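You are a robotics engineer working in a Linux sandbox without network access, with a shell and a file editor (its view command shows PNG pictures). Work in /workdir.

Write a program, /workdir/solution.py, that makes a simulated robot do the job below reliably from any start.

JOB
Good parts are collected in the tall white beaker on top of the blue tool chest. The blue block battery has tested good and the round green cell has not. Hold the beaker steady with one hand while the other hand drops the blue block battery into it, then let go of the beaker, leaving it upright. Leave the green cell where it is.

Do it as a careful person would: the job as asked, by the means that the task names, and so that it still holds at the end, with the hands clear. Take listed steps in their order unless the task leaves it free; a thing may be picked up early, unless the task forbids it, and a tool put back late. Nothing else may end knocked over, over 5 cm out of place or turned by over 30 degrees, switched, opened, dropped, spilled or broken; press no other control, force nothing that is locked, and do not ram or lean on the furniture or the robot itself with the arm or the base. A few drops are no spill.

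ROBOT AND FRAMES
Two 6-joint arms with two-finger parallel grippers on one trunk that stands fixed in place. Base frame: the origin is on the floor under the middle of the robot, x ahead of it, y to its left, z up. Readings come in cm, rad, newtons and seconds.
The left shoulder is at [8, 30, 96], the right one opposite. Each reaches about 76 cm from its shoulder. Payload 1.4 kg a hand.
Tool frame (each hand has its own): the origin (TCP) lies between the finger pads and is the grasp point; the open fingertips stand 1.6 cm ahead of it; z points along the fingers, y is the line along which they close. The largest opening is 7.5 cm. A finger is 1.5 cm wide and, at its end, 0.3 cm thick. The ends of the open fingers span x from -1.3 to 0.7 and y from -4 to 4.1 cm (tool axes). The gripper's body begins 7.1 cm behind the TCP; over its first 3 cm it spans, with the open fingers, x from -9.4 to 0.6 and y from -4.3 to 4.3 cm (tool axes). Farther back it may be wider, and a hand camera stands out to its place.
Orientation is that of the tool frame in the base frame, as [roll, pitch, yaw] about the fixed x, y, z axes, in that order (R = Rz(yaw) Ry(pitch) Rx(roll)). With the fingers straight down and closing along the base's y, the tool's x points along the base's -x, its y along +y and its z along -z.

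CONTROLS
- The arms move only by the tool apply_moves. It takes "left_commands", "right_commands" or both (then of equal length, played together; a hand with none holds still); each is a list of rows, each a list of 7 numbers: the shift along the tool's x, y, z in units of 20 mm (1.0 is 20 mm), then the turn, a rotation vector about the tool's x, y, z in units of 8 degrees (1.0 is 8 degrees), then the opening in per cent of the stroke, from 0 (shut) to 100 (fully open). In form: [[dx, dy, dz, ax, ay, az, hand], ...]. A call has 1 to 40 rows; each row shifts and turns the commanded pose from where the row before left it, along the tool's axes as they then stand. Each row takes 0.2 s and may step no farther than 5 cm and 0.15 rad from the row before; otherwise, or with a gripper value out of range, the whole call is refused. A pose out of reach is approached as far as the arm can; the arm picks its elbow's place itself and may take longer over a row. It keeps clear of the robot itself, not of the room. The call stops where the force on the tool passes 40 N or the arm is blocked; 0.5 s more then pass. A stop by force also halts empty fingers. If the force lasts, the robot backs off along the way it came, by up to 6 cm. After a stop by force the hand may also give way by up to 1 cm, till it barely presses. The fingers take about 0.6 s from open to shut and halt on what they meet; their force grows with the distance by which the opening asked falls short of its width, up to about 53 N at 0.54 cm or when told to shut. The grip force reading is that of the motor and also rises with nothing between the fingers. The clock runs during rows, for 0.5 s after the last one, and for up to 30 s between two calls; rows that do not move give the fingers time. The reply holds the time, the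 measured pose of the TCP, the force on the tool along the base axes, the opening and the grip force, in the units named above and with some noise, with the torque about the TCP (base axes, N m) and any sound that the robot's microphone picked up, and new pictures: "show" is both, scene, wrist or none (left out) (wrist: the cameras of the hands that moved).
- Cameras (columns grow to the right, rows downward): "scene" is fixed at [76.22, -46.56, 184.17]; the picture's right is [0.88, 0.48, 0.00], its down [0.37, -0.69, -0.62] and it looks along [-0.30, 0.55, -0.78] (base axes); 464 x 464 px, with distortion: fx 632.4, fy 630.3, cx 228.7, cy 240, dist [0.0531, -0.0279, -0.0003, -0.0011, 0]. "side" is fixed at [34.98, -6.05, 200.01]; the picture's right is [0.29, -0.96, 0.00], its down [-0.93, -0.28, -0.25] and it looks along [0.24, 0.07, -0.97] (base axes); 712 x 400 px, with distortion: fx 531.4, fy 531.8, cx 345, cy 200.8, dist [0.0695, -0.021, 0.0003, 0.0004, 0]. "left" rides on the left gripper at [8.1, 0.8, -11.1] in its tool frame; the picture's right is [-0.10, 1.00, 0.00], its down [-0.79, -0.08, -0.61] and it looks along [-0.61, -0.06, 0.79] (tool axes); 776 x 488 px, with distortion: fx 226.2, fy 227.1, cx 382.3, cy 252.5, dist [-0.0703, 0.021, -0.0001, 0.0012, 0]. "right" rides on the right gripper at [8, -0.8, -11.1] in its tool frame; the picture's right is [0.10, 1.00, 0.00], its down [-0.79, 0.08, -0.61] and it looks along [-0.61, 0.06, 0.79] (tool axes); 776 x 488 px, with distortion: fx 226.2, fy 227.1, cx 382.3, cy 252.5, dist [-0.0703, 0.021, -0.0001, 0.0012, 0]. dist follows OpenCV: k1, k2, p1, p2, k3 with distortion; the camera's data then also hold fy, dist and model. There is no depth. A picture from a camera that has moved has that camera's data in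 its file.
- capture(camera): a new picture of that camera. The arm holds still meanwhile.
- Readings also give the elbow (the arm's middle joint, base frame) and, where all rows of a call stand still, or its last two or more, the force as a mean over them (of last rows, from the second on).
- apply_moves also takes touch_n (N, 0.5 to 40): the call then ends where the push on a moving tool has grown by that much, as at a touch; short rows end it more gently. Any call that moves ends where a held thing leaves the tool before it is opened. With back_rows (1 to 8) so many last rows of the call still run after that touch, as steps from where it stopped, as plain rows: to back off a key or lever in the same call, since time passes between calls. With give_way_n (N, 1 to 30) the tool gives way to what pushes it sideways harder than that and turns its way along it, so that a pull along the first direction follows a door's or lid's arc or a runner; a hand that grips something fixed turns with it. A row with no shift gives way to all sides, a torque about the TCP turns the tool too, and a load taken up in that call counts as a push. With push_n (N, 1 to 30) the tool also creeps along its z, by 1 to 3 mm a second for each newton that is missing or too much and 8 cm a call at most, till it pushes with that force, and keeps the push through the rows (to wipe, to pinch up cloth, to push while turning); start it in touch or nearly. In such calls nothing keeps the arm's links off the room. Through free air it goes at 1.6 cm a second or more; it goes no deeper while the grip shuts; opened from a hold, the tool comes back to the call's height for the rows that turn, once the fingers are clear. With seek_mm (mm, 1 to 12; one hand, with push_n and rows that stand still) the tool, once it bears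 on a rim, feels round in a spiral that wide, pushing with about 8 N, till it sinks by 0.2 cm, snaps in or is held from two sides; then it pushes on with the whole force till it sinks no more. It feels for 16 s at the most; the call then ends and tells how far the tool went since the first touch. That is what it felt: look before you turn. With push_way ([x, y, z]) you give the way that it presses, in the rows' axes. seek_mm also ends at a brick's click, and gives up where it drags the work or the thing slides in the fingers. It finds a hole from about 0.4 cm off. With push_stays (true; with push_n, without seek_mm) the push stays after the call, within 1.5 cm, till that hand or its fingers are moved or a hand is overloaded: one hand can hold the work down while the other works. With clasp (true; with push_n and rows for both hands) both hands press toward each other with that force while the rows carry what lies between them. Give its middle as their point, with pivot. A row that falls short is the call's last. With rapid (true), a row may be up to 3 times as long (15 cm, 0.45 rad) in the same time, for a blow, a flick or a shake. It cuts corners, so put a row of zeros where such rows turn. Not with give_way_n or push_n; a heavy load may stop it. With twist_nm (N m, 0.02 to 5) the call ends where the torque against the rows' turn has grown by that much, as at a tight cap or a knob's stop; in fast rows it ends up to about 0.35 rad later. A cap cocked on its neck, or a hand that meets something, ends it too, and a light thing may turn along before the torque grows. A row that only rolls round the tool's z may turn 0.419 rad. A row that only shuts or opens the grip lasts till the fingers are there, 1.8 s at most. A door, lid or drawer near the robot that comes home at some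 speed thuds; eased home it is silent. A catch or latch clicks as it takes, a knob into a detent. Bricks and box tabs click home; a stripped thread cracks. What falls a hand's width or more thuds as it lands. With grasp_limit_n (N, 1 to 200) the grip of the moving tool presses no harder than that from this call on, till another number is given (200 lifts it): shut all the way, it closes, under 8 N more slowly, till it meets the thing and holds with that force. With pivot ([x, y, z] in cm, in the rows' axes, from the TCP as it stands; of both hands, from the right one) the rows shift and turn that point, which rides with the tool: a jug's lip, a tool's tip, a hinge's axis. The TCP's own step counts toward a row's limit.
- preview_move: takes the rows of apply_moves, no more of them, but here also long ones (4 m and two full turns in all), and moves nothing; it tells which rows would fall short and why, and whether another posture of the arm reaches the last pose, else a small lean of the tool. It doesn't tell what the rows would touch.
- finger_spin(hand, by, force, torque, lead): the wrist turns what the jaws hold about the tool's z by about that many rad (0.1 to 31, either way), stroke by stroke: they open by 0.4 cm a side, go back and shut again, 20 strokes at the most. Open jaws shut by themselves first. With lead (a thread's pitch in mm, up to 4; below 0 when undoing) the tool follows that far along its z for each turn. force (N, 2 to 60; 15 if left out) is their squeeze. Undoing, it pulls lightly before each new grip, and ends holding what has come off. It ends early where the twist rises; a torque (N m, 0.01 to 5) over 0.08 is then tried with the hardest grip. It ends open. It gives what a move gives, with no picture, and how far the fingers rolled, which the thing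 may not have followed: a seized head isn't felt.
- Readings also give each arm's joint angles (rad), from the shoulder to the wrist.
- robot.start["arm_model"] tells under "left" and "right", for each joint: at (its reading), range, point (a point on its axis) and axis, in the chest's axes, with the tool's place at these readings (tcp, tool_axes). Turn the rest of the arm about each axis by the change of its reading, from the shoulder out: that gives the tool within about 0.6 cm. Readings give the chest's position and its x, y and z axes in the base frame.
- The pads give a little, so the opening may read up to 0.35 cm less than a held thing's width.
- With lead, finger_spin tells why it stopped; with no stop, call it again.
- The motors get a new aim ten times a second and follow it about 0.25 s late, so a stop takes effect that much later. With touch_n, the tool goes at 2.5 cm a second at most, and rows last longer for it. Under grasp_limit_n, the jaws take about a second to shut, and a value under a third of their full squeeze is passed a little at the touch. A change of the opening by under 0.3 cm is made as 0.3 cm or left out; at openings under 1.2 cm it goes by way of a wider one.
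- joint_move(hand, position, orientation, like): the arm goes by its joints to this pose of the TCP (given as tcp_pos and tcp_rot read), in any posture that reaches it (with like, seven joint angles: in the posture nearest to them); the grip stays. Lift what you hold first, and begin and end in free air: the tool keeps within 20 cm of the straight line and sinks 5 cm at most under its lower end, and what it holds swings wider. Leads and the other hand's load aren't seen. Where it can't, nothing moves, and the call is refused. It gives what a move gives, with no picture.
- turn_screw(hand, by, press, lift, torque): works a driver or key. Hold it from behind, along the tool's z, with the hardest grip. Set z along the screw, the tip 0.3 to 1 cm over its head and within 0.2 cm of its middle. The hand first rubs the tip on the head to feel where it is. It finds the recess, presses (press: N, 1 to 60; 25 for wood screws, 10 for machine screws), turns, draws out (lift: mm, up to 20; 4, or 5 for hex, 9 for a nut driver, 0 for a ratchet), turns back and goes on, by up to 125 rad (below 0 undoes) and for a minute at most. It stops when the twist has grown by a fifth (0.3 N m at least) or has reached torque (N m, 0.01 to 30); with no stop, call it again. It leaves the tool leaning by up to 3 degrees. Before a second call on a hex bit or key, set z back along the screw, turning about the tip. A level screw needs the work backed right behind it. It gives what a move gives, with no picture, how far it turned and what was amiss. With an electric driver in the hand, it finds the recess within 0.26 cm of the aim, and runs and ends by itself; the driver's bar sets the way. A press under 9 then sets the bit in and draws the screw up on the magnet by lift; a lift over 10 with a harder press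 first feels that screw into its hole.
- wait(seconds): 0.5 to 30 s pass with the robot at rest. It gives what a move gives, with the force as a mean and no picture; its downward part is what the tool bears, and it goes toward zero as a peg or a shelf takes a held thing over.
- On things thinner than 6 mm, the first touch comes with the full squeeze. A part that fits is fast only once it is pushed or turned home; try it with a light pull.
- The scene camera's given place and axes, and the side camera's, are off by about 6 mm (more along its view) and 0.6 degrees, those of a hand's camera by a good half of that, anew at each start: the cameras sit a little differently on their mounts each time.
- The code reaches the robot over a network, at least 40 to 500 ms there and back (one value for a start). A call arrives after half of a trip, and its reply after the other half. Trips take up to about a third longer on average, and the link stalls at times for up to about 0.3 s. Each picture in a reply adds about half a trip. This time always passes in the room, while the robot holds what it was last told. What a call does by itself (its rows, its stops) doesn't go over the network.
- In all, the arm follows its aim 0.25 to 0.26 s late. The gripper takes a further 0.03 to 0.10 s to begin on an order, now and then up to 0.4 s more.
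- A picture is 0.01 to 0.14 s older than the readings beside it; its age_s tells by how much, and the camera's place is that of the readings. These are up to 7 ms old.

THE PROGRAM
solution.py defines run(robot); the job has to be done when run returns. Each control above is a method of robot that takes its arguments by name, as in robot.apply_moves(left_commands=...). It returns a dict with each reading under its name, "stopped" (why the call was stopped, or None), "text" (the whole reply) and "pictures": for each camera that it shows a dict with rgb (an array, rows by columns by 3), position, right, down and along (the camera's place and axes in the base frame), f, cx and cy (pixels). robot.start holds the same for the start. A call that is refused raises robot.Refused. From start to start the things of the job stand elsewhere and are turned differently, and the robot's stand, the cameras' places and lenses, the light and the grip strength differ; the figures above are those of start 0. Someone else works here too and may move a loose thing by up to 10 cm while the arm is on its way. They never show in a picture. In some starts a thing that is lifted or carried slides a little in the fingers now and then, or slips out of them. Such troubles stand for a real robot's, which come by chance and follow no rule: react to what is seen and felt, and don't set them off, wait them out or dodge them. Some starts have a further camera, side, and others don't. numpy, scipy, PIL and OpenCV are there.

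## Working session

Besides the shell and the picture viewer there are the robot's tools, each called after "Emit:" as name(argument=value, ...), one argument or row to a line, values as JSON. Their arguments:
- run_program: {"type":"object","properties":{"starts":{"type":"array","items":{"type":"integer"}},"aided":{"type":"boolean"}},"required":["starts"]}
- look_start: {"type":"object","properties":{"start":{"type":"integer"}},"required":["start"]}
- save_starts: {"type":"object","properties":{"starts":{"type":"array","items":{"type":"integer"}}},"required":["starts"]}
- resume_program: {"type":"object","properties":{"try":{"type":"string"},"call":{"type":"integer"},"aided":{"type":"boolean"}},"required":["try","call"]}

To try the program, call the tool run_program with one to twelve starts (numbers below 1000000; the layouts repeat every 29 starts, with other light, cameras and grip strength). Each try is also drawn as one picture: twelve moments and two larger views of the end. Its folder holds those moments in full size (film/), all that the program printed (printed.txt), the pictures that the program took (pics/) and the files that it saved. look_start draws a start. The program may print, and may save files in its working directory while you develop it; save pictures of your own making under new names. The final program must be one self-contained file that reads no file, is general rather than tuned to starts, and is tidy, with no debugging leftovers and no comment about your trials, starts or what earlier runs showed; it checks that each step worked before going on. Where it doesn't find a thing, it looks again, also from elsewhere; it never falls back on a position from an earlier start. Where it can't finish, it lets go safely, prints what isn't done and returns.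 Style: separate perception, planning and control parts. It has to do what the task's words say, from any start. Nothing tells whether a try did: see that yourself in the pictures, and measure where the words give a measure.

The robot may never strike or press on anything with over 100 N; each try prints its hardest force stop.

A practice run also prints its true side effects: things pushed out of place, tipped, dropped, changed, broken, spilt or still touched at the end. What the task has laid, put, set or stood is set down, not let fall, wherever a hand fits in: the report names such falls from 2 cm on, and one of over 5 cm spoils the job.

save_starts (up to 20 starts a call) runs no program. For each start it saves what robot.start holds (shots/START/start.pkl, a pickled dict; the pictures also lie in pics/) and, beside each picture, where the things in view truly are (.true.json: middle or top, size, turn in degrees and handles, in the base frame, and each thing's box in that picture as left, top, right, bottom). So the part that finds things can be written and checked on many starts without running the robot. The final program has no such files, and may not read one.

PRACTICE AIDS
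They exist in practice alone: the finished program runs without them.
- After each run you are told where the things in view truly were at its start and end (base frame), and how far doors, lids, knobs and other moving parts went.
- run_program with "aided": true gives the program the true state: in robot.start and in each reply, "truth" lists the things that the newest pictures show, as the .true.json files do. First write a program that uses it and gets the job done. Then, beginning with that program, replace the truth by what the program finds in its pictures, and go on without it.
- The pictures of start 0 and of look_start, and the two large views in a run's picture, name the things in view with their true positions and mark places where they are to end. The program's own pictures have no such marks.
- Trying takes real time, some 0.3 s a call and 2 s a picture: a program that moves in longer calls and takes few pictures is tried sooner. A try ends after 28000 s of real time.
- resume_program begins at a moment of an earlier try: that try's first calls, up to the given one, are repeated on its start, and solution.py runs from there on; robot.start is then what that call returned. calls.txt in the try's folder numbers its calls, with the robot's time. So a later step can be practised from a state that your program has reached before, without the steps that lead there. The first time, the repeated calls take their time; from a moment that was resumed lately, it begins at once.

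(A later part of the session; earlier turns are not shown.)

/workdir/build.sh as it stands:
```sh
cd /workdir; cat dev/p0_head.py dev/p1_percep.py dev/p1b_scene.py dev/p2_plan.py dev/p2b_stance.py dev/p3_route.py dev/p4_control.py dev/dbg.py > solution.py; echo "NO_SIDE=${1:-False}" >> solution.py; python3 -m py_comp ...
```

```bash
cd /workdir && cat dev/p2_plan.py dev/p2b_stance.py
```

```text
# ======================================================================================
# Planning: the arms' kinematics, gaps to the things around, stances and routes
# ======================================================================================

FINGERTIP = np.array([0.65, 0.0, 1.45])      # the corner on the camera's side, in tool axes
STORED_FROM = -6.5                           # the chest's depth from which other things are stored on it
# Rows of balls that fill a finger: z, half thickness, radius and the x of each ball, in tool axes.
FINGER_ROWS = ((0.9, 0.2, 0.7, (0,)), (-0.3, 0.25, 0.7, (0, -1)), (-1.7, 0.4, 0.75, (-0.1, -1.2, -2.3)),
               (-3.2, 0.7, 0.95, (-0.3, -2, -3.6)), (-4.7, 1.05, 1.2, (-0.5, -2.2, -3.9, -5.5)),
               (-6.2, 1.15, 1.35, (-0.6, -2.5, -4.4, -6.3, -8.2)))
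FINGER_BALLS = np.array([(x, side * half, z, radius) for z, half, radius, xs in FINGER_ROWS
                         for x in xs for side in (-1, 1)])
BODY_BALLS = np.array([(x, y, -8.5, 1.7) for x in (-0.8, -3.2, -5.6, -8) for y in (-3, -1, 1, 3)]
                      + [(-8.3, 0, -10.8, 1.7)] + [(-4.4, 0, z, 3.2) for z in (-11, -14, -17)])
CAMERA_BALLS = np.array([(x, 0.06 * x + 0.3, 0.1 * x - 12.9, 0.8) for x in (0, 1.6, 3.2, 4.8, 6.4)]
                        + [(8.7, 0.85, -12, 1.8)])
FINGERS = slice(0, len(FINGER_BALLS))
NOT_FINGERS = slice(FINGERS.stop, None)
CAMERA = slice(FINGERS.stop + len(BODY_BALLS), FINGERS.stop + len(BODY_BALLS) + len(CAMERA_BALLS))


def tool_axes(bearing, tilt):
    """Tool axes as columns, for fingers that point along a bearing, tilted up from straight down."""
    bearing, tilt = np.broadcast_arrays(bearing, tilt)
    z = np.sin(tilt)[..., None] * heading(bearing) - np.cos(tilt)[..., None] * UP
    y = heading(bearing + np.pi / 2)
    return np.stack([np.cross(y, z), y, z], -1)


class Arm:
    """One arm's kinematics. Its error is how far the six joints and the base lie from their readings."""
    OFFSET, UPPER, FORE, CRANK, WRIST = 2.0, 26.4, 25.226, 0.2402, 7.4
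    TOOL = np.array([4.4, 0.0, 16.63])

    def __init__(self, side, model, chest_position):
        self.side = side
        self.mirror = 1.0 if side == "left" else -1.0
        self.limits = np.delete(model["range"], 2, 0).T
        self.base = np.add(chest_position, model["point"][0] * np.array([1, 1, 0]))
        self.error = np.zeros(9)

    def chain(self, joints, error):
        """The tool's place and axes, and the points and directions along the arm."""
        q = joints + error[..., :6]
        out, across = heading(-self.mirror * q[..., 0]), heading(np.pi / 2 - self.mirror * q[..., 0])

        def leaning(angle):
            return np.sin(angle)[..., None] * out + np.cos(angle)[..., None] * UP

        shoulder = self.base + error[..., 6:] + self.OFFSET * out
        elbow = shoulder + self.UPPER * leaning(q[..., 1])
        knuckle = elbow + self.FORE * leaning(q[..., 1] + q[..., 2] - self.CRANK)
        ahead = leaning(q[..., 1:4].sum(-1))
        under = np.cross(across, ahead)
        wrist = knuckle + self.WRIST * ahead
        swing, roll = self.mirror * (q[..., 4:5] - np.pi / 2), -self.mirror * q[..., 5:6]
        z = np.cos(swing) * ahead + np.sin(swing) * across
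        x = np.cos(roll) * under + np.sin(roll) * np.cross(z, under)
        axes = np.stack([x, np.cross(z, x), z], -1)
        return wrist + axes @ self.TOOL, axes, (shoulder, elbow, knuckle, wrist, ahead, under, across)

    def pose(self, joints):
        """Where the tool truly is at these joint readings."""
        return self.chain(joints, self.error)[:2]

    def read_pose(self, joints):
        """Where the robot takes the tool to be at these joint readings."""
        return self.chain(joints, np.zeros(9))[:2]

    def solve(self, position, axes, spare=0.4):
        """Joint readings that put the tool truly at a pose, and whether it is reached with room to spare."""
        wrist = position - axes @ self.TOOL - self.base - self.error[6:]
        bearing = azimuth(wrist)
        out, across = heading(bearing), heading(bearing + np.pi / 2)
        x, z = axes[..., 0], axes[..., 2]
        pitch = np.arctan2(dot(z, out), z[..., 2]) % (2 * np.pi)
        under = np.cos(pitch)[..., None] * out - np.sin(pitch)[..., None] * UP
        far = dot(wrist, out) - self.OFFSET - self.WRIST * np.sin(pitch)
        high = wrist[..., 2] - self.WRIST * np.cos(pitch)
        span = np.hypot(far, high)
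        bend = np.arccos(np.clip((span ** 2 - self.UPPER ** 2 - self.FORE ** 2)
                                 / (2 * self.UPPER * self.FORE), -1, 1))
        lift = np.arctan2(far, high) - np.arctan2(self.FORE * np.sin(bend), self.UPPER + self.FORE * np.cos(bend))
        joints = np.stack([-self.mirror * bearing, lift, bend + self.CRANK, pitch - lift - bend - self.CRANK,
                           np.pi / 2 + self.mirror * np.arcsin(np.clip(dot(z, across), -1, 1)),
                           -self.mirror * np.arctan2(dot(x, np.cross(z, under)), dot(x, under))], -1)
        joints = joints - self.error[:6]
        inside = np.minimum(joints - self.limits[0], self.limits[1] - joints).min(-1)
        return joints, ((self.UPPER + self.FORE - span > spare) & (inside > 0.15 * spare)
                        & (joints[..., 2] > self.CRANK + 0.03))

    def bearing_to(self, place):
        return azimuth(place - self.base)

    def balls(self, joints, opening):
        """Balls (x, y, z, radius) that fill the hand and the arm."""
        position, axes, (shoulder, elbow, knuckle, wrist, ahead, under, across) = self.chain(joints, self.error)
        hand = np.vstack([FINGER_BALLS, BODY_BALLS, CAMERA_BALLS * [1, self.mirror, 1, 1]])
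        outward = np.zeros((len(hand), 3))
        outward[FINGERS, 1] = np.sign(FINGER_BALLS[:, 1]) / 2
        local = hand[:, :3] + outward * np.asarray(opening)[..., None, None]
        forearm = knuckle - elbow
        crank = 5.5 * np.cross(forearm, across) / self.FORE
        links = ([(wrist - 4.5 * under, 3.4), (wrist - 7.5 * under, 3.6), (wrist - 5 * under - 3.5 * ahead, 2.8),
                  (knuckle, 4.2), (elbow, 5.0)]
                 + [(elbow + t * forearm + (1 - t) * crank, 3.8) for t in (0.15, 0.35, 0.55, 0.75)]
                 + [(shoulder + t * (elbow - shoulder), 3.8) for t in (0.25, 0.5, 0.75)])
        centres = np.concatenate([position[..., None, :] + local @ transposed(axes),
                                  np.stack([centre for centre, _ in links], -2)], -2)
        return with_radius(centres, np.r_[hand[:, 3], [radius for _, radius in links]])


def with_radius(centres, radius):
    return np.concatenate([centres, np.broadcast_to(radius, centres.shape[:-1])[..., None]], -1)


def battery_balls(battery):
    """Balls that fill the battery as it rests on the mat."""
    half = np.array(battery.size) / 2
    local = grid(*(np.linspace(0.85 - h, h - 0.85, round(h / 0.75)) for h in half)) + half * UP
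    return with_radius(foot(battery.place) + turned(local, battery.place[2]), 1.1)


def cell_balls(place):
    """Balls that cover the cell, whichever way it lies."""
    if place is None:
        return np.zeros((0, 4))
    return with_radius(foot(place) + 0.5 * UP + 2.0 * np.vstack([[0, 0, 0], heading(np.arange(6) * np.pi / 3)]), 1.2)


def ball_gap(balls, others):
    """The smallest gap between each set of balls and one other set."""
    if not len(others):
        return np.full(balls.shape[:-2], np.inf)
    a, b = balls[..., :3] - others[0, :3], others[:, :3] - others[0, :3]
    squares = dot(a, a)[..., None] + dot(b, b) - 2 * a @ b.T
    return ((np.sqrt(np.maximum(squares, 0)) - others[:, 3]).min(-1) - balls[..., 3]).min(-1)


def box_distance(points, low, high):
    outside = np.maximum(np.subtract(low, points), points - high)
    return length(np.maximum(outside, 0)) + np.minimum(outside.max(-1), 0)


def beaker_gap(balls, beaker):
    """The smallest gap between each set of balls and the beaker's wall."""
    height = balls[..., 2] - TOP_Z
    radius = np.interp(height, [0, BEAKER_HEIGHT], [FOOT_RADIUS, RIM_RADIUS]) - WALL / 2
    distance = np.hypot(length(balls[..., :2] - beaker.place[:2]) - radius, np.maximum(height - BEAKER_HEIGHT, 0))
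    return (distance - WALL / 2 - balls[..., 3]).min(-1)


def furniture_gap(balls, chest):
    """The smallest gap between each set of balls and the chest with its lip and handles."""
    local = chest.local(balls[..., :3])
    depth, width = MAT_HALF + LIP_WIDTH
    body = box_distance(local, (-depth, -width, -TOP_Z), (depth, width, 0))
    handles = box_distance(local, (-depth - 4, -width - 7, -TOP_Z), (depth, width, -3.5))
    off_lip = np.abs((np.abs(local[..., :2]) - MAT_HALF).max(-1) - LIP_WIDTH / 2) - LIP_WIDTH / 2
    lip = np.hypot(np.maximum(off_lip, 0), np.maximum(local[..., 2] - LIP_HEIGHT, 0))
    return (np.minimum(np.minimum(body, handles), lip) - balls[..., 3]).min(-1)


def room_gap(balls, chest):
    """Like furniture_gap, but also for the walls and for what is stored on the back of the top."""
    local = chest.local(balls[..., NOT_FINGERS, :3])
    stored = box_distance(local, (STORED_FROM, -MAT_HALF[1], 0), (*MAT_HALF, 4))
    walls = np.minimum(MAT_HALF[0] + 3 - local[..., 0], local[..., 1] + MAT_HALF[1] + 32)
    return np.minimum(furniture_gap(balls, chest), (np.minimum(stored, walls) - balls[..., NOT_FINGERS, 3]).min(-1))


def shortfall(gap, wanted):
    """A cost that rises as a gap shrinks below the wanted one."""
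    return np.maximum(1 - gap / wanted, 0) ** 2


@dataclass
class Stance:
    """A pose of one hand at a thing that stands at place, with the way out of it and what it costs."""
    position: np.ndarray
    axes: np.ndarray
    way_out: np.ndarray
    opening: float
    cost: float
    place: np.ndarray

    def backed(self, distance):
        return self.position + distance * self.way_out, self.axes

    def lifted(self):
        return self.position + 2.0 * UP + 1.5 * self.way_out, self.axes

    def at(self, place):
        """The same stance for the thing at another place."""
        turn = place[2] - self.place[2]
        return replace(self, position=foot(place) + turned(self.position - foot(self.place), turn), place=place,
                       axes=turned(self.axes.T, turn).T, way_out=turned(self.way_out, turn))


class Options:
    """Stances from the cheapest on, each with the balls that the hand and its load take up in it."""

    def __init__(self, place, position, axes, way_out, opening, cost, balls):
        order = np.argsort(cost)[:np.isfinite(cost).sum()]
        opening = np.broadcast_to(opening, cost.shape)
        self.stances = [Stance(position[i], axes[i], way_out[i], opening[i], cost[i], place) for i in order]
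        self.cost, self.balls = cost[order], balls[order]

    def best(self, obstacles, ceiling=np.inf):
        """The cheapest stance that keeps clear of these balls and costs less than the ceiling, or None."""
        best = None
        for first in range(0, len(self.stances), 100):
            if self.cost[first] >= ceiling:
                break
            gap = ball_gap(self.balls[first:first + 100], obstacles)
            cost = np.where(gap > 0.6, self.cost[first:first + 100] + 6 * shortfall(gap, 2.4), np.inf)
            if cost.min() < ceiling:
                best, ceiling = replace(self.stances[first + cost.argmin()], cost=cost.min()), cost.min()
        return best


def within_reach(arm, position, axes, way_out, distances):
    """Which poses are in reach all along their way out, and the joint readings along it for those."""
    points = position[:, None] + np.array(distances)[:, None] * way_out[:, None]
    joints, ok = arm.solve(points, axes[:, None])
    keep = np.flatnonzero(ok.all(1))
    return keep, joints[keep]


def stretch_cost(arm, joints):
    """Prefers a bent elbow and a wrist that is not swung far."""
    return shortfall(joints[..., 2] - arm.CRANK, 0.7) + 0.3 * (joints[..., 4] - np.pi / 2) ** 2


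def flattened(balls):
    return balls.reshape(len(balls), balls.shape[1] * balls.shape[2], 4)


def pinch_options(arm, chest, beaker):
    """Ways to pinch the beaker's wall on the arm's own side, with the fingers lying along the rim."""
    swing, tilt = grid(np.arange(-60, 61, 10) * DEG, np.arange(45, 85, 3) * DEG).T
    bearing = arm.bearing_to(beaker.place) + swing
    axes = tool_axes(bearing, tilt)
    depth = np.minimum(2.0, 4.6 / np.tan(tilt) + 0.1)
    ahead = np.minimum(depth / np.tan(tilt), 1.4 * np.cos(tilt))
    chord = np.minimum(depth * np.tan(tilt), 5.0) + ahead
    sag = RIM_RADIUS - WALL - np.sqrt((RIM_RADIUS - WALL) ** 2 - (chord / 2) ** 2)
    tip = (foot(beaker.place) + (BEAKER_HEIGHT - depth)[:, None] * UP + (chord / 2 - ahead - 0.25)[:, None] * heading(bearing)
           + (arm.mirror * (RIM_RADIUS - 0.05 - (WALL + sag) / 2))[:, None] * axes[..., 1])
    position = tip - axes @ FINGERTIP
    way_out = np.cos(0.55) * UP - np.sin(0.55) * heading(bearing)
    opening = WALL + sag + 1.9
    keep, joints = within_reach(arm, position, axes, way_out, (0, 2, 4))
    balls = arm.balls(joints, opening[keep, None])
    room = room_gap(balls, chest).min(1)
    cost = (np.where(room > 1, 3 * shortfall(room, 3), np.inf) + stretch_cost(arm, joints[:, 0])
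            + (np.maximum(tilt[keep] - 55 * DEG, 0) / (14 * DEG)) ** 2
            + (np.maximum(tilt[keep] - 75 * DEG, 0) / (3 * DEG)) ** 2)
    cost[((swing[keep, None] == swing[keep]) & (cost[:, None] > cost)).any(1)] = np.inf
    return Options(beaker.place, position[keep], axes[keep], way_out[keep], opening[keep], cost, balls[:, 0])


def pick_cost(arm, chest, beaker, position, axes, way_out, opening):
    """For poses at the battery: which are in reach, their cost by how tight they are, and their balls."""
    keep, joints = within_reach(arm, position, axes, way_out, (0, 2.5, 5))
    balls = arm.balls(joints, opening[keep, None])
    under = furniture_gap(balls[..., NOT_FINGERS, :], chest).min(1)
    around = beaker_gap(balls, beaker).min(1)
    free = (under > 0.6) & (around > 0.6) & (room_gap(balls, chest).min(1) > 0)
    cost = np.where(free, 3 * shortfall(under, 3) + 5 * shortfall(around, 2.5), np.inf)
    return keep, cost + stretch_cost(arm, joints[:, 0]), flattened(balls[:, ::2])


def pick_options(arm, chest, beaker, battery):
    """Ways to take the battery by two opposite faces."""
    quarter, skew, tilt, play, short = grid(range(4), np.arange(-24, 25, 8) * DEG, np.arange(25, 86, 5) * DEG,
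                                            [3.0, 1.8], [0.2, 0.9]).T
    bearing = battery.place[2] + quarter * np.pi / 2 + skew
    axes = tool_axes(bearing, tilt)
    width, depth = np.where(quarter % 2, *battery.size[:2]), np.where(quarter % 2, *battery.size[1::-1])
    height = np.maximum(battery.size[2] - 1.3, 0.4 - (axes @ FINGERTIP)[:, 2])
    position = foot(battery.place) + height[:, None] * UP - short[:, None] * heading(bearing)
    way_out = 0.3 * UP - axes[..., 2]
    way_out /= length(way_out)[:, None]
    opening = np.minimum(width * np.cos(skew) + depth * np.abs(np.sin(skew)) + play, STROKE)
    keep, cost, balls = pick_cost(arm, chest, beaker, position, axes, way_out, opening)
    cost += ((skew / (13 * DEG)) ** 2 + 0.4 * (3 - play) + 0.3 * (width - 1.7) + (short - 0.2)
             + 3 * shortfall(tilt, 60 * DEG) + (np.maximum(tilt - 70 * DEG, 0) / (12 * DEG)) ** 2)[keep]
    return Options(battery.place, position[keep], axes[keep], way_out[keep], opening[keep], cost, balls)


def load_of(stance, battery):
    """The battery's balls in the axes of the tool that has taken it in this stance, midway between the fingers."""
    balls = battery_balls(battery)
    centres = (balls[:, :3] - stance.position) @ stance.axes
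    return with_radius(centres - centres.mean(0) * [0, 1, 0], balls[:, 3])


def load_balls(load, position, axes):
    return with_radius(position[..., None, :] + load[:, :3] @ transposed(axes), load[:, 3])


def room_in_mouth(held, beaker):
    """How far inside the beaker's wall each set of balls lies, seen from above."""
    return RIM_RADIUS - WALL - (apart(held[..., :3], beaker.place) + held[..., 3]).max(-1)


def drop_options(arm, chest, beaker, load, opening):
    """Ways to bring a held battery into the beaker's mouth, as low as the fingers allow."""
    swing, tilt, short, aside, rise = grid(np.arange(-45, 46, 15) * DEG, np.arange(45, 110, 9) * DEG, [0, 0.7, 1.4, 2.0],
                                           arm.mirror * np.array([-0.6, 0, 0.6, 1.2]), [-0.5, 0.5, 1.5, 2.5]).T
    bearing = arm.bearing_to(beaker.place) + swing
    axes = tool_axes(bearing, tilt)
    middle = foot(beaker.place) - short[:, None] * heading(bearing) + aside[:, None] * axes[..., 1]
    position = middle - (axes @ load[:, :3].mean(0)) * [1, 1, 0] + (BEAKER_HEIGHT + rise)[:, None] * UP
    way_out = np.cos(0.2) * UP - np.sin(0.2) * heading(bearing)
    keep, joints = within_reach(arm, position, axes, way_out, (0, 4))
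    balls = arm.balls(joints[:, 0], opening)
    held = load_balls(load, position[keep], axes[keep])
    inside = room_in_mouth(held, beaker)
    around = np.minimum(beaker_gap(balls, beaker), room_gap(balls, chest))
    above = (held[..., 2] - held[..., 3]).min(1) - RIM_Z
    cost = np.where((inside > 0.6) & (around > 0.8), 7 * shortfall(inside, 2.2) + 3 * shortfall(around, 1.8), np.inf)
    cost += 0.25 * (above + 3) + 0.5 * stretch_cost(arm, joints[:, 0])
    swept = np.concatenate([balls, held, held - [0, 0, 3, 0]], 1)
    return Options(beaker.place, position[keep], axes[keep], way_out[keep], opening, cost, swept)


@dataclass
class Plan:
    """Who holds the beaker and how, and what that hand has to move first, if anything."""
    holder: str
    pinch: Stance               # how it takes the beaker
    held_at: np.ndarray         # where the beaker stands for the drop
    balls: np.ndarray           # what the holding arm then takes up
    cost: float
    relay: Stance = None        # how it first sets the battery down for the other hand


def other(side):
    return SIDES[1 - SIDES.index(side)]


def cost_of(choice):
    return choice.cost if choice else np.inf


def cheapest(choices):
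    return min(choices, key=cost_of, default=None)


class Planner:
    """Chooses the hands' roles and stances for the things as they stand."""
    RELAY_COST, SHIFT_COST = 4.0, 8.0
    RELEASE_PLAY = 1.1          # how far the fingers open beyond the battery to drop it

    def __init__(self, scene):
        self.arms, self.chest, self.beaker, self.battery = scene.arms, scene.chest, scene.beaker, scene.battery
        self.cell = cell_balls(scene.cell)

    def plan(self):
        """The cheapest plan; things are moved about first only where the job is awkward as they stand."""
        best = self.best_with_pick([self.hold(side, self.beaker.place) for side in SIDES])
        if cost_of(best) > self.SHIFT_COST + 6:
            best = cheapest([best, self.best_with_pick([hold for side in SIDES for hold in self.shifted_holds(side)])])
        return best

    def best_with_pick(self, holds):
        """The cheapest of these holds once the cost of getting the battery into the other hand is added."""
        holds, best = sorted(filter(None, holds), key=cost_of), None
        for hold in holds:
            pick = hold.cost < cost_of(best) and self.pick(other(hold.holder), hold.balls, Beaker(hold.held_at))
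            best = cheapest([best, pick and replace(hold, cost=hold.cost + pick.cost)])
        for hold in holds[:4]:
            if hold.cost + self.RELAY_COST + 1 < cost_of(best):
                best = cheapest([best, self.with_relay(hold)])
        return best or None

    def pinch(self, side):
        return pinch_options(self.arms[side], self.chest, self.beaker).best(self.cell)

    def pick(self, side, obstacles, beaker=None, battery=None):
        options = pick_options(self.arms[side], self.chest, beaker or self.beaker, battery or self.battery)
        return options.best(np.vstack([obstacles, self.cell]))

    def drop(self, side, load, width, obstacles):
        return drop_options(self.arms[side], self.chest, self.beaker, load, width + self.RELEASE_PLAY).best(obstacles)

    def hold(self, side, place, tries=8):
        """The best way for one hand to hold the beaker at a place and leave room for the other's drop."""
        arm, pinches = self.arms[side], pinch_options(self.arms[side], self.chest, Beaker(place))
        usable = [(pinch.at(self.beaker.place), balls) for pinch, balls in zip(pinches.stances, pinches.balls)
                  if ball_gap(balls, battery_balls(self.battery)) > 1]
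        usable = [pair for pair in usable if all(arm.solve(*pair[0].backed(distance))[1] for distance in (0, 4))]
        if not usable:
            return None
        usual = Stance(foot(np.zeros(3)) + 3.2 * UP, tool_axes(np.pi / 2, 60 * DEG), UP, 0, 0, np.zeros(3))
        drops = drop_options(self.arms[other(side)], self.chest, Beaker(place), load_of(usual, Battery(np.zeros(3))),
                             STANDING[0] + self.RELEASE_PLAY)
        best = None
        for pinch, balls in usable[:tries]:
            drop = drops.best(balls, cost_of(best) - pinch.cost)
            if drop:
                best = Plan(side, pinch, place, balls, pinch.cost + drop.cost)
        return best

    def shifted_holds(self, side):
        """Holds for which this hand moves the beaker a little, toward the other hand."""
        around, start = np.vstack([battery_balls(self.battery), self.cell]), self.beaker.place
        toward = self.arms[other(side)].bearing_to(start) + np.pi
        deepest = max(STORED_FROM - FOOT_RADIUS, self.chest.local(foot(start))[0])
        for distance, turn in grid([3.0, 4.2, 6.0, 8.0, 11.0], np.array([0, -25, 25, -50, 50]) * DEG):
            place = start + distance * heading(toward + turn)
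            local = self.chest.local(foot(place))[:2]
            way = with_radius(foot(np.linspace(start, place, 6)) + UP, FOOT_RADIUS)
            if (np.abs(local) < MAT_HALF - FOOT_RADIUS - 0.7).all() and local[0] < deepest and ball_gap(way, around) > 1:
                hold = self.hold(side, place, 3)
                if hold:
                    yield replace(hold, cost=hold.cost + self.SHIFT_COST + 0.5 * distance + 3 * (distance > 5))

    def with_relay(self, hold):
        """A hold before which that hand sets the battery down where the other hand can take it."""
        dropper, pick = self.arms[other(hold.holder)], self.pick(hold.holder, self.cell)
        if not pick:
            return None

        def promise(down):
            off_square = (down.place[2] - dropper.bearing_to(down.place) + np.pi / 4) % (np.pi / 2) - np.pi / 4
            return (down.cost + 3 * off_square ** 2 + (max(apart(down.place, dropper.base) - 58, 0) / 7) ** 2
                    + 4 * shortfall(apart(down.place, hold.held_at), 16))

        best, tried = None, []
        for down in sorted(self.set_downs(hold.holder, pick), key=promise):
            if len(tried) < 12 and all(apart(down.place, place) > 3 for place in tried):
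                tried.append(down.place)
                again = self.pick(dropper.side, hold.balls, Beaker(hold.held_at), replace(self.battery, place=down.place))
                cost = hold.cost + self.RELAY_COST + pick.cost + down.cost + cost_of(again)
                if cost < cost_of(best):
                    best = replace(hold, cost=cost, relay=down)
        return best

    def set_downs(self, side, pick):
        """Ways for a hand that took the battery in this stance to set it down on the open front of the mat."""
        arm, places = self.arms[side], self.chest.places(1.5, 3.0)
        places = places[(self.chest.local(foot(places))[:, 0] < STORED_FROM - 3.5)
                        & (ball_gap(with_radius(foot(places)[:, None] + UP, 3.5), self.cell) > 0)
                        & (apart(places, self.beaker.place) > RIM_RADIUS + 3.5)]
        stances = [pick.at(np.r_[place[:2], arm.bearing_to(place) + swing + pick.place[2] - azimuth(pick.axes[:, 2])])
                   for place in places for swing in np.arange(-45, 46, 15) * DEG]
        parts = (np.array([getattr(stance, name) for stance in stances])
                 for name in ("position", "axes", "way_out", "opening"))
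        keep, cost, balls = pick_cost(arm, self.chest, self.beaker, *parts)
        return [replace(stances[i], cost=value + 0.03 * apart(stances[i].place, pick.place))
                for i, value, gap in zip(keep, cost, ball_gap(balls, self.cell)) if np.isfinite(value) and gap > 1]
```

```bash
cd /workdir && cat dev/p3_route.py; cat sm.py; sh build.sh
```

```text
def route(arm, start, goal, gap_of, margin):
    """Joint waypoints from start to goal that keep the margin, or None.

    gap_of(joints) gives the gap to everything around; close to either end less than the margin will do.
    """
    ends = np.array([start, goal])
    end_gaps, end_points = gap_of(ends), arm.balls(ends, 0.0)[:, ::6, :3]

    def is_free(joints):
        points = arm.balls(joints, 0.0)[:, None, ::6, :3]
        travel = length(points - end_points).mean(-1)
        return gap_of(joints) >= np.minimum(margin, (end_gaps - 0.3 + 0.15 * travel).min(1))

    def leg_is_free(a, b):
        return is_free(np.linspace(a, b, 3 + int(length((b - a) * levers) / 1.2))).all()

    levers = np.array([50, 40, 35, 25, 18, 12])
    if leg_is_free(start, goal):
        return [goal]
    random = np.random.default_rng(0)
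    for spread in (6, 12, 20):
        samples = (start + random.uniform(-0.1, 1.1, (500, 1)).clip(0, 1) * (goal - start)
                   + random.normal(0, spread, (500, 6)) * [1, 1.5, 1.5, 1, 0.5, 0.3] / levers)
        samples = samples[arm.solve(*arm.pose(samples), spare=0.6)[1] & (samples[:, 2] > arm.CRANK + 0.2)]
        nodes = np.vstack([ends, samples[is_free(samples)][:150]])
        legs = length((nodes[:, None] - nodes) * levers) + 3
        checked = set()
        for _ in range(400):
            before = shortest_path(legs, directed=False, indices=1, return_predecessors=True)[1]
            if before[0] < 0:
                break
            way = [0]
            while way[-1] != 1:
                way.append(before[way[-1]])
            for a, b in zip(way, way[1:]):
                if (a, b) not in checked and not leg_is_free(nodes[a], nodes[b]):
                    legs[a, b] = legs[b, a] = np.inf
                    break
                checked.add((a, b))
            else:
                return list(nodes[way[1:]])
    return None


def gap_function(arm, scene, obstacles, opening, load):
    """A function that gives, for joint readings, the gap from the arm and its load to everything around.

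    A load also has to stay over the mat, where it can be taken up again if it slips.
    """
    def gap_of(joints):
        balls = arm.balls(joints, opening)
        gaps = [room_gap(balls, scene.chest)]
        if load is not None:
            held = load_balls(load + [0, 0, 0, 0.3], *arm.pose(joints))
            inside = (MAT_HALF - np.abs(scene.chest.local(held[..., :3].mean(-2))[..., :2])).min(-1)
            gaps += [furniture_gap(held, scene.chest) + 1.5, inside + 1]
            balls = np.concatenate([balls, held], -2)
        gaps.append(ball_gap(balls, obstacles))
        if scene.beaker:
            gaps.append(beaker_gap(balls, scene.beaker))
        else:
            above = box_distance(scene.chest.local(balls[..., :3]), (*-MAT_HALF, 0), (*MAT_HALF, BEAKER_HEIGHT))
            gaps.append((above - balls[..., 3]).min(-1))
        return np.min(gaps, axis=0)
    return gap_of


def stand_off(arm, position, axes, gap_of):
    """A place farther off from a pose, for a first look from there."""
    back, up = grid([0, 3, 6], [0, 2, 4, 6]).T
    shifts = up[:, None] * UP - back[:, None] * heading(azimuth(axes[:, 2]))
    joints, ok = arm.solve(position + shifts, np.broadcast_to(axes, (len(shifts), 3, 3)))
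    merit = np.minimum(gap_of(joints), 3.5) - 0.25 * np.abs(length(shifts) - 6) + 0.15 * up
    return position + shifts[np.argmax(np.where(ok, merit, -99))]


def lookout(arm, scene, number):
    """A pose near the body from which a hand's camera overlooks the mat; each number gives another."""
    swing, height, tilt = ((0.25, 24, 52), (-0.15, 28, 50), (0.55, 21, 55))[number % 3]
    target = scene.beaker.place if scene.beaker else scene.chest.place
    bearing = arm.bearing_to(target)
    radius = np.clip(apart(target, arm.base) - 14, 28, 33)
    return (arm.base + radius * heading(bearing + arm.mirror * swing) + height * UP,
            tool_axes(bearing + 0.5 * arm.mirror * swing, tilt * DEG))


def blind_rise(arm, joints, swing):
    """Waypoints that draw a hand in toward its shoulder and raise it, for when the chest's place is unknown."""
    position, axes = arm.pose(joints)
    bearing = -arm.mirror * joints[0]
    drawn_in = arm.base + 20 * heading(bearing) + (position[2] - arm.base[2]) * UP
    raised = arm.base + 26 * heading(swing) + 24 * UP
    return [arm.solve(drawn_in, axes)[0], arm.solve(raised, tool_axes(swing, 52 * DEG))[0]]


def has_moved(before, now, stance):
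    """Whether a thing stands so differently from what a stance was chosen for that it needs a new one."""
    return (apart(now.place, stance.place) > 1.2 or getattr(before, "size", 0) != getattr(now, "size", 0)
            or isinstance(now, Battery) and abs(now.place[2] - stance.place[2]) > 10 * DEG)


def relay_place(taken, down):
    """Where to set the battery down so that the hand points as planned, however it has taken it."""
    return np.r_[down.place[:2], taken.place[2] + azimuth(down.axes[:, 2]) - azimuth(taken.axes[:, 2])]


import sys,re
for r in sys.argv[1:]:
    print('==',r)
    for l in open(f'runs/{r}/log.txt'):
        l=l.rstrip()
        if l.startswith('route') and l.endswith('4.0'): continue
        if l.startswith('glide'):
            m=re.search(r'glide (\w+) (\d) err \[(.*?)\]',l); e=[float(x) for x in m.group(3).split()]
            if m.group(2)=='0' and max(map(abs,e))<0.7: continue
        l=l.replace('np.float64','').replace('battery','bat').replace('beaker','bkr')
        l=re.sub(r'(\d\.\d\d)\d+',r'\1',l); l=re.sub(r' \w\w\.che \d+/\d+','',l); l=re.sub(r' +',' ',l)
        print(l[:210])
```

Emit:
run_program(
  starts=[9],
  aided=true,
)

```text
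start 9: the program ran to its end; ended at 156 s after 63 calls; force stops 0; side effects: none; picture: runs/011_start9/film.png
truly, at the start (base frame, cm): block battery middle [61.4, -27.2, 98.4], turned 4.0 degrees; water beaker middle [64.4, -11.4, 102.5], turned 6.0 degrees; rechargeable cell middle [65.0, 9.5, 96.7], turned -90.0 degrees; top tool chest drawer middle [71.1, 5.0, 87.2], slid to 0.0 (shut 0.0, open 37.5); second tool chest drawer middle [71.1, 5.0, 77.9], slid to 0.0 (shut 0.0, open 37.5); third tool chest drawer middle [71.1, 5.0, 68.5], slid to 0.0 (shut 0.0, open 37.5)
truly, at the end (base frame, cm): block battery middle [64.2, -12.5, 97.3], turned -57.0 degrees; water beaker middle [65.0, -11.4, 102.5], turned 7.0 degrees; rechargeable cell middle [65.0, 9.5, 96.7], turned -90.0 degrees
truly, parts that move: top tool chest drawer slides from 0 (shut) to 375 (open) mm: 0 at the start, 0 to 0 on the way, 0 at the end; second tool chest drawer slides from 0 (shut) to 375 (open) mm: 0 at the start, 0 to 0 on the way, 0 at the end; third tool chest drawer slides from 0 (shut) to 375 (open) mm: 0 at the start, 0 to 0 on the way, 0 at the end; fourth tool chest drawer slides from 0 (shut) to 375 (open) mm: 0 at the start, 0 to 0 on the way, 0 at the end
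Done: the battery is in the beaker, which stands upright and free.
```

Emit:
run_program(
  starts=[5,15,3,10,13,14,16,26,27],
  aided=true,
)

```text
start 5: the program ran to its end; ended at 86 s after 43 calls; force stops 0; side effects: none; picture: runs/012_start5/film.png
truly, at the start (base frame, cm): block battery middle [61.9, -26.4, 98.4], turned 24.0 degrees; water beaker middle [59.5, -15.8, 102.5], turned 7.0 degrees; rechargeable cell middle [60.0, 12.6, 96.7], turned -90.0 degrees; top tool chest drawer middle [66.1, 5.0, 87.2], slid to 0.0 (shut 0.0, open 37.5); second tool chest drawer middle [66.1, 5.0, 77.9], slid to 0.0 (shut 0.0, open 37.5); third tool chest drawer middle [66.1, 5.0, 68.5], slid to 0.0 (shut 0.0, open 37.5)
truly, at the end (base frame, cm): water beaker middle [60.2, -16.4, 102.5], turned 16.0 degrees; rechargeable cell middle [60.0, 12.6, 96.7], turned -90.0 degrees
truly, parts that move: top tool chest drawer slides from 0 (shut) to 375 (open) mm: 0 at the start, 0 to 0 on the way, 0 at the end; second tool chest drawer slides from 0 (shut) to 375 (open) mm: 0 at the start, 0 to 0 on the way, 0 at the end; third tool chest drawer slides from 0 (shut) to 375 (open) mm: 0 at the start, 0 to 0 on the way, 0 at the end
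Done: the battery is in the beaker, which stands upright and free.

start 15: the program ran to its end; ended at 298 s after 130 calls; force stops 0; side effects: none; picture: runs/012_start15/film.png
truly, at the start (base frame, cm): block battery middle [47.3, 25.5, 98.4], turned -114.0 degrees; water beaker middle [52.9, 37.6, 102.5], turned 146.0 degrees; rechargeable cell middle [29.3, 48.5, 96.7], turned -45.0 degrees; top tool chest drawer middle [39.7, 46.8, 87.2], slid to 0.0 (shut 0.0, open 37.5); console top shell middle [43.4, 66.9, 97.9], turned -42.0 degrees; second tool chest drawer middle [39.7, 46.8, 77.9], slid to 0.0 (shut 0.0, open 37.5); third tool chest drawer middle [39.7, 46.8, 68.5], slid to 0.0 (shut 0.0, open 37.5)
truly, at the end (base frame, cm): block battery middle [51.9, 36.0, 99.1], turned -110.0 degrees; water beaker middle [52.7, 37.4, 102.5], turned 143.0 degrees; rechargeable cell middle [29.3, 48.5, 96.7], turned -45.0 degrees; top tool chest drawer middle [39.7, 46.8, 87.2], slid to 0.0 (shut 0.0, open 37.5); console top shell middle [43.4, 66.9, 97.9], turned -42.0 degrees; disc drive middle [69.9, 44.5, 98.0], turned -50.0 degrees; second tool chest drawer middle [39.7, 46.8, 77.9], slid to 0.0 (shut 0.0, open 37.5)
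truly, parts that move: top tool chest drawer slides from 0 (shut) to 375 (open) mm: 0 at the start, 0 to 0 on the way, 0 at the end; second tool chest drawer slides from 0 (shut) to 375 (open) mm: 0 at the start, 0 to 0 on the way, 0 at the end; third tool chest drawer slides from 0 (shut) to 375 (open) mm: 0 at the start, 0 to 0 on the way, 0 at the end
Setback: the battery isn't where it was.
Setback: the battery isn't where it was.
Setback: the battery isn't where it was.
Setback: the battery isn't where it was.
Setback: the battery isn't to be seen on the chest.
Setback: the battery isn't to be seen on the chest.
Not done: the battery isn't in the beaker (the battery isn't to be seen on the chest).

start 3: the program ran to its end; ended at 96 s after 45 calls; force stops 0; side effects: none; picture: runs/012_start3/film.png
truly, at the start (base frame, cm): block battery middle [57.6, -24.1, 98.4], turned 104.0 degrees; water beaker middle [58.4, -15.4, 102.5], turned -172.0 degrees; rechargeable cell middle [60.0, 5.5, 96.7], turned -90.0 degrees; top tool chest drawer middle [66.1, 5.0, 87.2], slid to 0.0 (shut 0.0, open 37.5); second tool chest drawer middle [66.1, 5.0, 77.9], slid to 0.0 (shut 0.0, open 37.5); third tool chest drawer middle [66.1, 5.0, 68.5], slid to 0.0 (shut 0.0, open 37.5)
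truly, at the end (base frame, cm): block battery middle [57.4, -15.2, 98.8], turned 159.0 degrees; water beaker middle [59.7, -16.1, 102.5], turned -156.0 degrees; rechargeable cell middle [60.0, 5.5, 96.7], turned -90.0 degrees
truly, parts that move: top tool chest drawer slides from 0 (shut) to 375 (open) mm: 0 at the start, 0 to 0 on the way, 0 at the end; second tool chest drawer slides from 0 (shut) to 375 (open) mm: 0 at the start, 0 to 0 on the way, 0 at the end; third tool chest drawer slides from 0 (shut) to 375 (open) mm: 0 at the start, 0 to 0 on the way, 0 at the end
Done: the battery is in the beaker, which stands upright and free.

start 10: the program ran to its end; ended at 377 s after 217 calls; force stops 0; side effects: water jug was pushed out of place; picture: runs/012_start10/film.png
truly, at the start (base frame, cm): block battery middle [59.0, -17.0, 98.4], turned -94.0 degrees; water beaker middle [68.2, -15.6, 102.5], turned 108.0 degrees; rechargeable cell middle [60.0, 6.0, 96.7], turned -90.0 degrees; top tool chest drawer middle [66.1, 5.0, 87.2], slid to 0.0 (shut 0.0, open 37.5); second tool chest drawer middle [66.1, 5.0, 77.9], slid to 0.0 (shut 0.0, open 37.5); third tool chest drawer middle [66.1, 5.0, 68.5], slid to 0.0 (shut 0.0, open 37.5)
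truly, at the end (base frame, cm): block battery middle [57.8, -13.8, 98.4], turned -42.0 degrees; water beaker middle [64.6, -11.7, 102.5], turned 106.0 degrees; rechargeable cell middle [60.0, 6.0, 96.7], turned -90.0 degrees
truly, parts that move: top tool chest drawer slides from 0 (shut) to 375 (open) mm: 0 at the start, 0 to 0 on the way, 0 at the end; second tool chest drawer slides from 0 (shut) to 375 (open) mm: 0 at the start, 0 to 0 on the way, 0 at the end; third tool chest drawer slides from 0 (shut) to 375 (open) mm: 0 at the start, 0 to 0 on the way, 0 at the end; fourth tool chest drawer slides from 0 (shut) to 375 (open) mm: 0 at the start, 0 to 0 on the way, 0 at the end
Setback: the fingers missed the battery.
Setback: the fingers don't get around the battery.
Setback: the fingers missed the battery.
Setback: the left hand can't get at the battery.
Setback: the battery isn't where it was.
Setback: the battery isn't where it was.
Setback: the battery isn't where it was.
Setback: the battery isn't where it was.
Setback: the battery isn't where it was.
Setback: the left hand can't get at the battery.
Setback: the battery isn't where it was.
Setback: the battery isn't where it was.
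Not done: the battery isn't in the beaker (the battery isn't where it was).

start 13: the program ran to its end; ended at 105 s after 47 calls; force stops 0; side effects: none; picture: runs/012_start13/film.png
truly, at the start (base frame, cm): block battery middle [62.9, -10.9, 98.4], turned 150.0 degrees; water beaker middle [63.0, -2.9, 102.5], turned -90.0 degrees; rechargeable cell middle [60.0, 12.1, 96.7], turned -90.0 degrees; top tool chest drawer middle [66.1, 5.0, 87.2], slid to 0.0 (shut 0.0, open 37.5); second tool chest drawer middle [66.1, 5.0, 77.9], slid to 0.0 (shut 0.0, open 37.5); third tool chest drawer middle [66.1, 5.0, 68.5], slid to 0.0 (shut 0.0, open 37.5)
truly, at the end (base frame, cm): block battery middle [62.6, -4.3, 97.3], turned 141.0 degrees; water beaker middle [63.5, -3.4, 102.5], turned -79.0 degrees; rechargeable cell middle [60.0, 12.1, 96.7], turned -90.0 degrees
truly, parts that move: top tool chest drawer slides from 0 (shut) to 375 (open) mm: 0 at the start, 0 to 0 on the way, 0 at the end; second tool chest drawer slides from 0 (shut) to 375 (open) mm: 0 at the start, 0 to 0 on the way, 0 at the end; third tool chest drawer slides from 0 (shut) to 375 (open) mm: 0 at the start, 0 to 0 on the way, 0 at the end; fourth tool chest drawer slides from 0 (shut) to 375 (open) mm: 0 at the start, 0 to 0 on the way, 0 at the end
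Done: the battery is in the beaker, which stands upright and free.

start 14: the program ran to its end; ended at 92 s after 43 calls; force stops 0; side effects: none; picture: runs/012_start14/film.png
truly, at the start (base frame, cm): block battery middle [60.4, -7.3, 98.4], turned -22.0 degrees; water beaker middle [69.4, 5.0, 102.5], turned 13.0 degrees; rechargeable cell middle [62.3, 25.0, 96.7], turned -90.0 degrees; top tool chest drawer middle [71.1, 10.0, 87.2], slid to 0.0 (shut 0.0, open 37.5); second tool chest drawer middle [71.1, 10.0, 77.9], slid to 0.0 (shut 0.0, open 37.5); third tool chest drawer middle [71.1, 10.0, 68.5], slid to 0.0 (shut 0.0, open 37.5)
truly, at the end (base frame, cm): block battery middle [70.9, 4.5, 98.8], turned 30.0 degrees; water beaker middle [69.7, 5.2, 102.5], turned 15.0 degrees; rechargeable cell middle [62.3, 25.0, 96.7], turned -90.0 degrees
truly, parts that move: top tool chest drawer slides from 0 (shut) to 375 (open) mm: 0 at the start, 0 to 0 on the way, 0 at the end; second tool chest drawer slides from 0 (shut) to 375 (open) mm: 0 at the start, 0 to 0 on the way, 0 at the end; third tool chest drawer slides from 0 (shut) to 375 (open) mm: 0 at the start, 0 to 0 on the way, 0 at the end; fourth tool chest drawer slides from 0 (shut) to 375 (open) mm: 0 at the start, 0 to 0 on the way, 0 at the end
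Done: the battery is in the beaker, which stands upright and free.

start 16: the program ran to its end; ended at 192 s after 87 calls; force stops 0; side effects: none; picture: runs/012_start16/film.png
truly, at the start (base frame, cm): block battery middle [63.1, 33.9, 98.4], turned 42.0 degrees; water beaker middle [47.9, 29.6, 102.5], turned 155.0 degrees; rechargeable cell middle [32.9, 44.9, 96.7], turned -45.0 degrees; top tool chest drawer middle [36.1, 50.3, 87.2], slid to 0.0 (shut 0.0, open 37.5); second tool chest drawer middle [36.1, 50.3, 77.9], slid to 0.0 (shut 0.0, open 37.5); console top shell middle [47.0, 63.3, 97.9], turned -42.0 degrees; third tool chest drawer middle [36.1, 50.3, 68.5], slid to 0.0 (shut 0.0, open 37.5); disc drive middle [66.4, 48.0, 98.0], turned -50.0 degrees
truly, at the end (base frame, cm): water beaker middle [54.1, 35.3, 102.5], turned 155.0 degrees; rechargeable cell middle [32.9, 44.9, 96.7], turned -45.0 degrees; console top shell middle [47.0, 63.3, 97.9], turned -42.0 degrees; top tool chest drawer middle [36.1, 50.3, 87.2], slid to 0.0 (shut 0.0, open 37.5); disc drive middle [66.4, 48.1, 98.0], turned -50.0 degrees; second tool chest drawer middle [36.1, 50.3, 77.9], slid to 0.0 (shut 0.0, open 37.5)
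truly, parts that move: top tool chest drawer slides from 0 (shut) to 375 (open) mm: 0 at the start, 0 to 0 on the way, 0 at the end; second tool chest drawer slides from 0 (shut) to 375 (open) mm: 0 at the start, 0 to 0 on the way, 0 at the end; third tool chest drawer slides from 0 (shut) to 375 (open) mm: 0 at the start, 0 to 0 on the way, 0 at the end; fourth tool chest drawer slides from 0 (shut) to 375 (open) mm: 0 at the start, 0 to 0 on the way, 0 at the end
Setback: the left hand can't get at the beaker.
Done: the battery is in the beaker, which stands upright and free.

start 26: the program ran to its end; ended at 133 s after 62 calls; force stops 0; side effects: none; picture: runs/012_start26/film.png
truly, at the start (base frame, cm): block battery middle [62.1, -25.1, 98.4], turned -176.0 degrees; water beaker middle [71.0, -7.4, 102.5], turned 73.0 degrees; rechargeable cell middle [65.0, 12.6, 96.7], turned -90.0 degrees; top tool chest drawer middle [71.1, 5.0, 87.2], slid to 0.0 (shut 0.0, open 37.5); second tool chest drawer middle [71.1, 5.0, 77.9], slid to 0.0 (shut 0.0, open 37.5); third tool chest drawer middle [71.1, 5.0, 68.5], slid to 0.0 (shut 0.0, open 37.5)
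truly, at the end (base frame, cm): water beaker middle [71.4, -7.2, 102.5], turned 68.0 degrees; rechargeable cell middle [65.0, 12.6, 96.7], turned -90.0 degrees
truly, parts that move: top tool chest drawer slides from 0 (shut) to 375 (open) mm: 0 at the start, 0 to 0 on the way, 0 at the end; second tool chest drawer slides from 0 (shut) to 375 (open) mm: 0 at the start, 0 to 0 on the way, 0 at the end; third tool chest drawer slides from 0 (shut) to 375 (open) mm: 0 at the start, 0 to 0 on the way, 0 at the end; fourth tool chest drawer slides from 0 (shut) to 375 (open) mm: 0 at the start, 0 to 0 on the way, 0 at the end
Done: the battery is in the beaker, which stands upright and free.

start 27: the program ran to its end; ended at 116 s after 53 calls; force stops 0; side effects: none; picture: runs/012_start27/film.png
truly, at the start (base frame, cm): block battery middle [55.5, 19.0, 98.4], turned -46.0 degrees; water beaker middle [50.5, 36.6, 102.5], turned 133.0 degrees; rechargeable cell middle [33.3, 44.5, 96.7], turned -45.0 degrees; top tool chest drawer middle [39.7, 46.8, 87.2], slid to 0.0 (shut 0.0, open 37.5); console top shell middle [47.4, 62.9, 97.9], turned -42.0 degrees; second tool chest drawer middle [39.7, 46.8, 77.9], slid to 0.0 (shut 0.0, open 37.5); third tool chest drawer middle [39.7, 46.8, 68.5], slid to 0.0 (shut 0.0, open 37.5)
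truly, at the end (base frame, cm): water beaker middle [51.1, 37.3, 102.5], turned 134.0 degrees; rechargeable cell middle [33.3, 44.5, 96.7], turned -45.0 degrees; top tool chest drawer middle [39.7, 46.8, 87.2], slid to 0.0 (shut 0.0, open 37.5); console top shell middle [47.4, 62.9, 97.9], turned -42.0 degrees; disc drive middle [69.9, 44.5, 98.0], turned -50.0 degrees; second tool chest drawer middle [39.7, 46.8, 77.9], slid to 0.0 (shut 0.0, open 37.5)
truly, parts that move: top tool chest drawer slides from 0 (shut) to 375 (open) mm: 0 at the start, 0 to 0 on the way, 0 at the end; second tool chest drawer slides from 0 (shut) to 375 (open) mm: 0 at the start, 0 to 0 on the way, 0 at the end; third tool chest drawer slides from 0 (shut) to 375 (open) mm: 0 at the start, 0 to 0 on the way, 0 at the end
Done: the battery is in the beaker, which stands upright and free.
```

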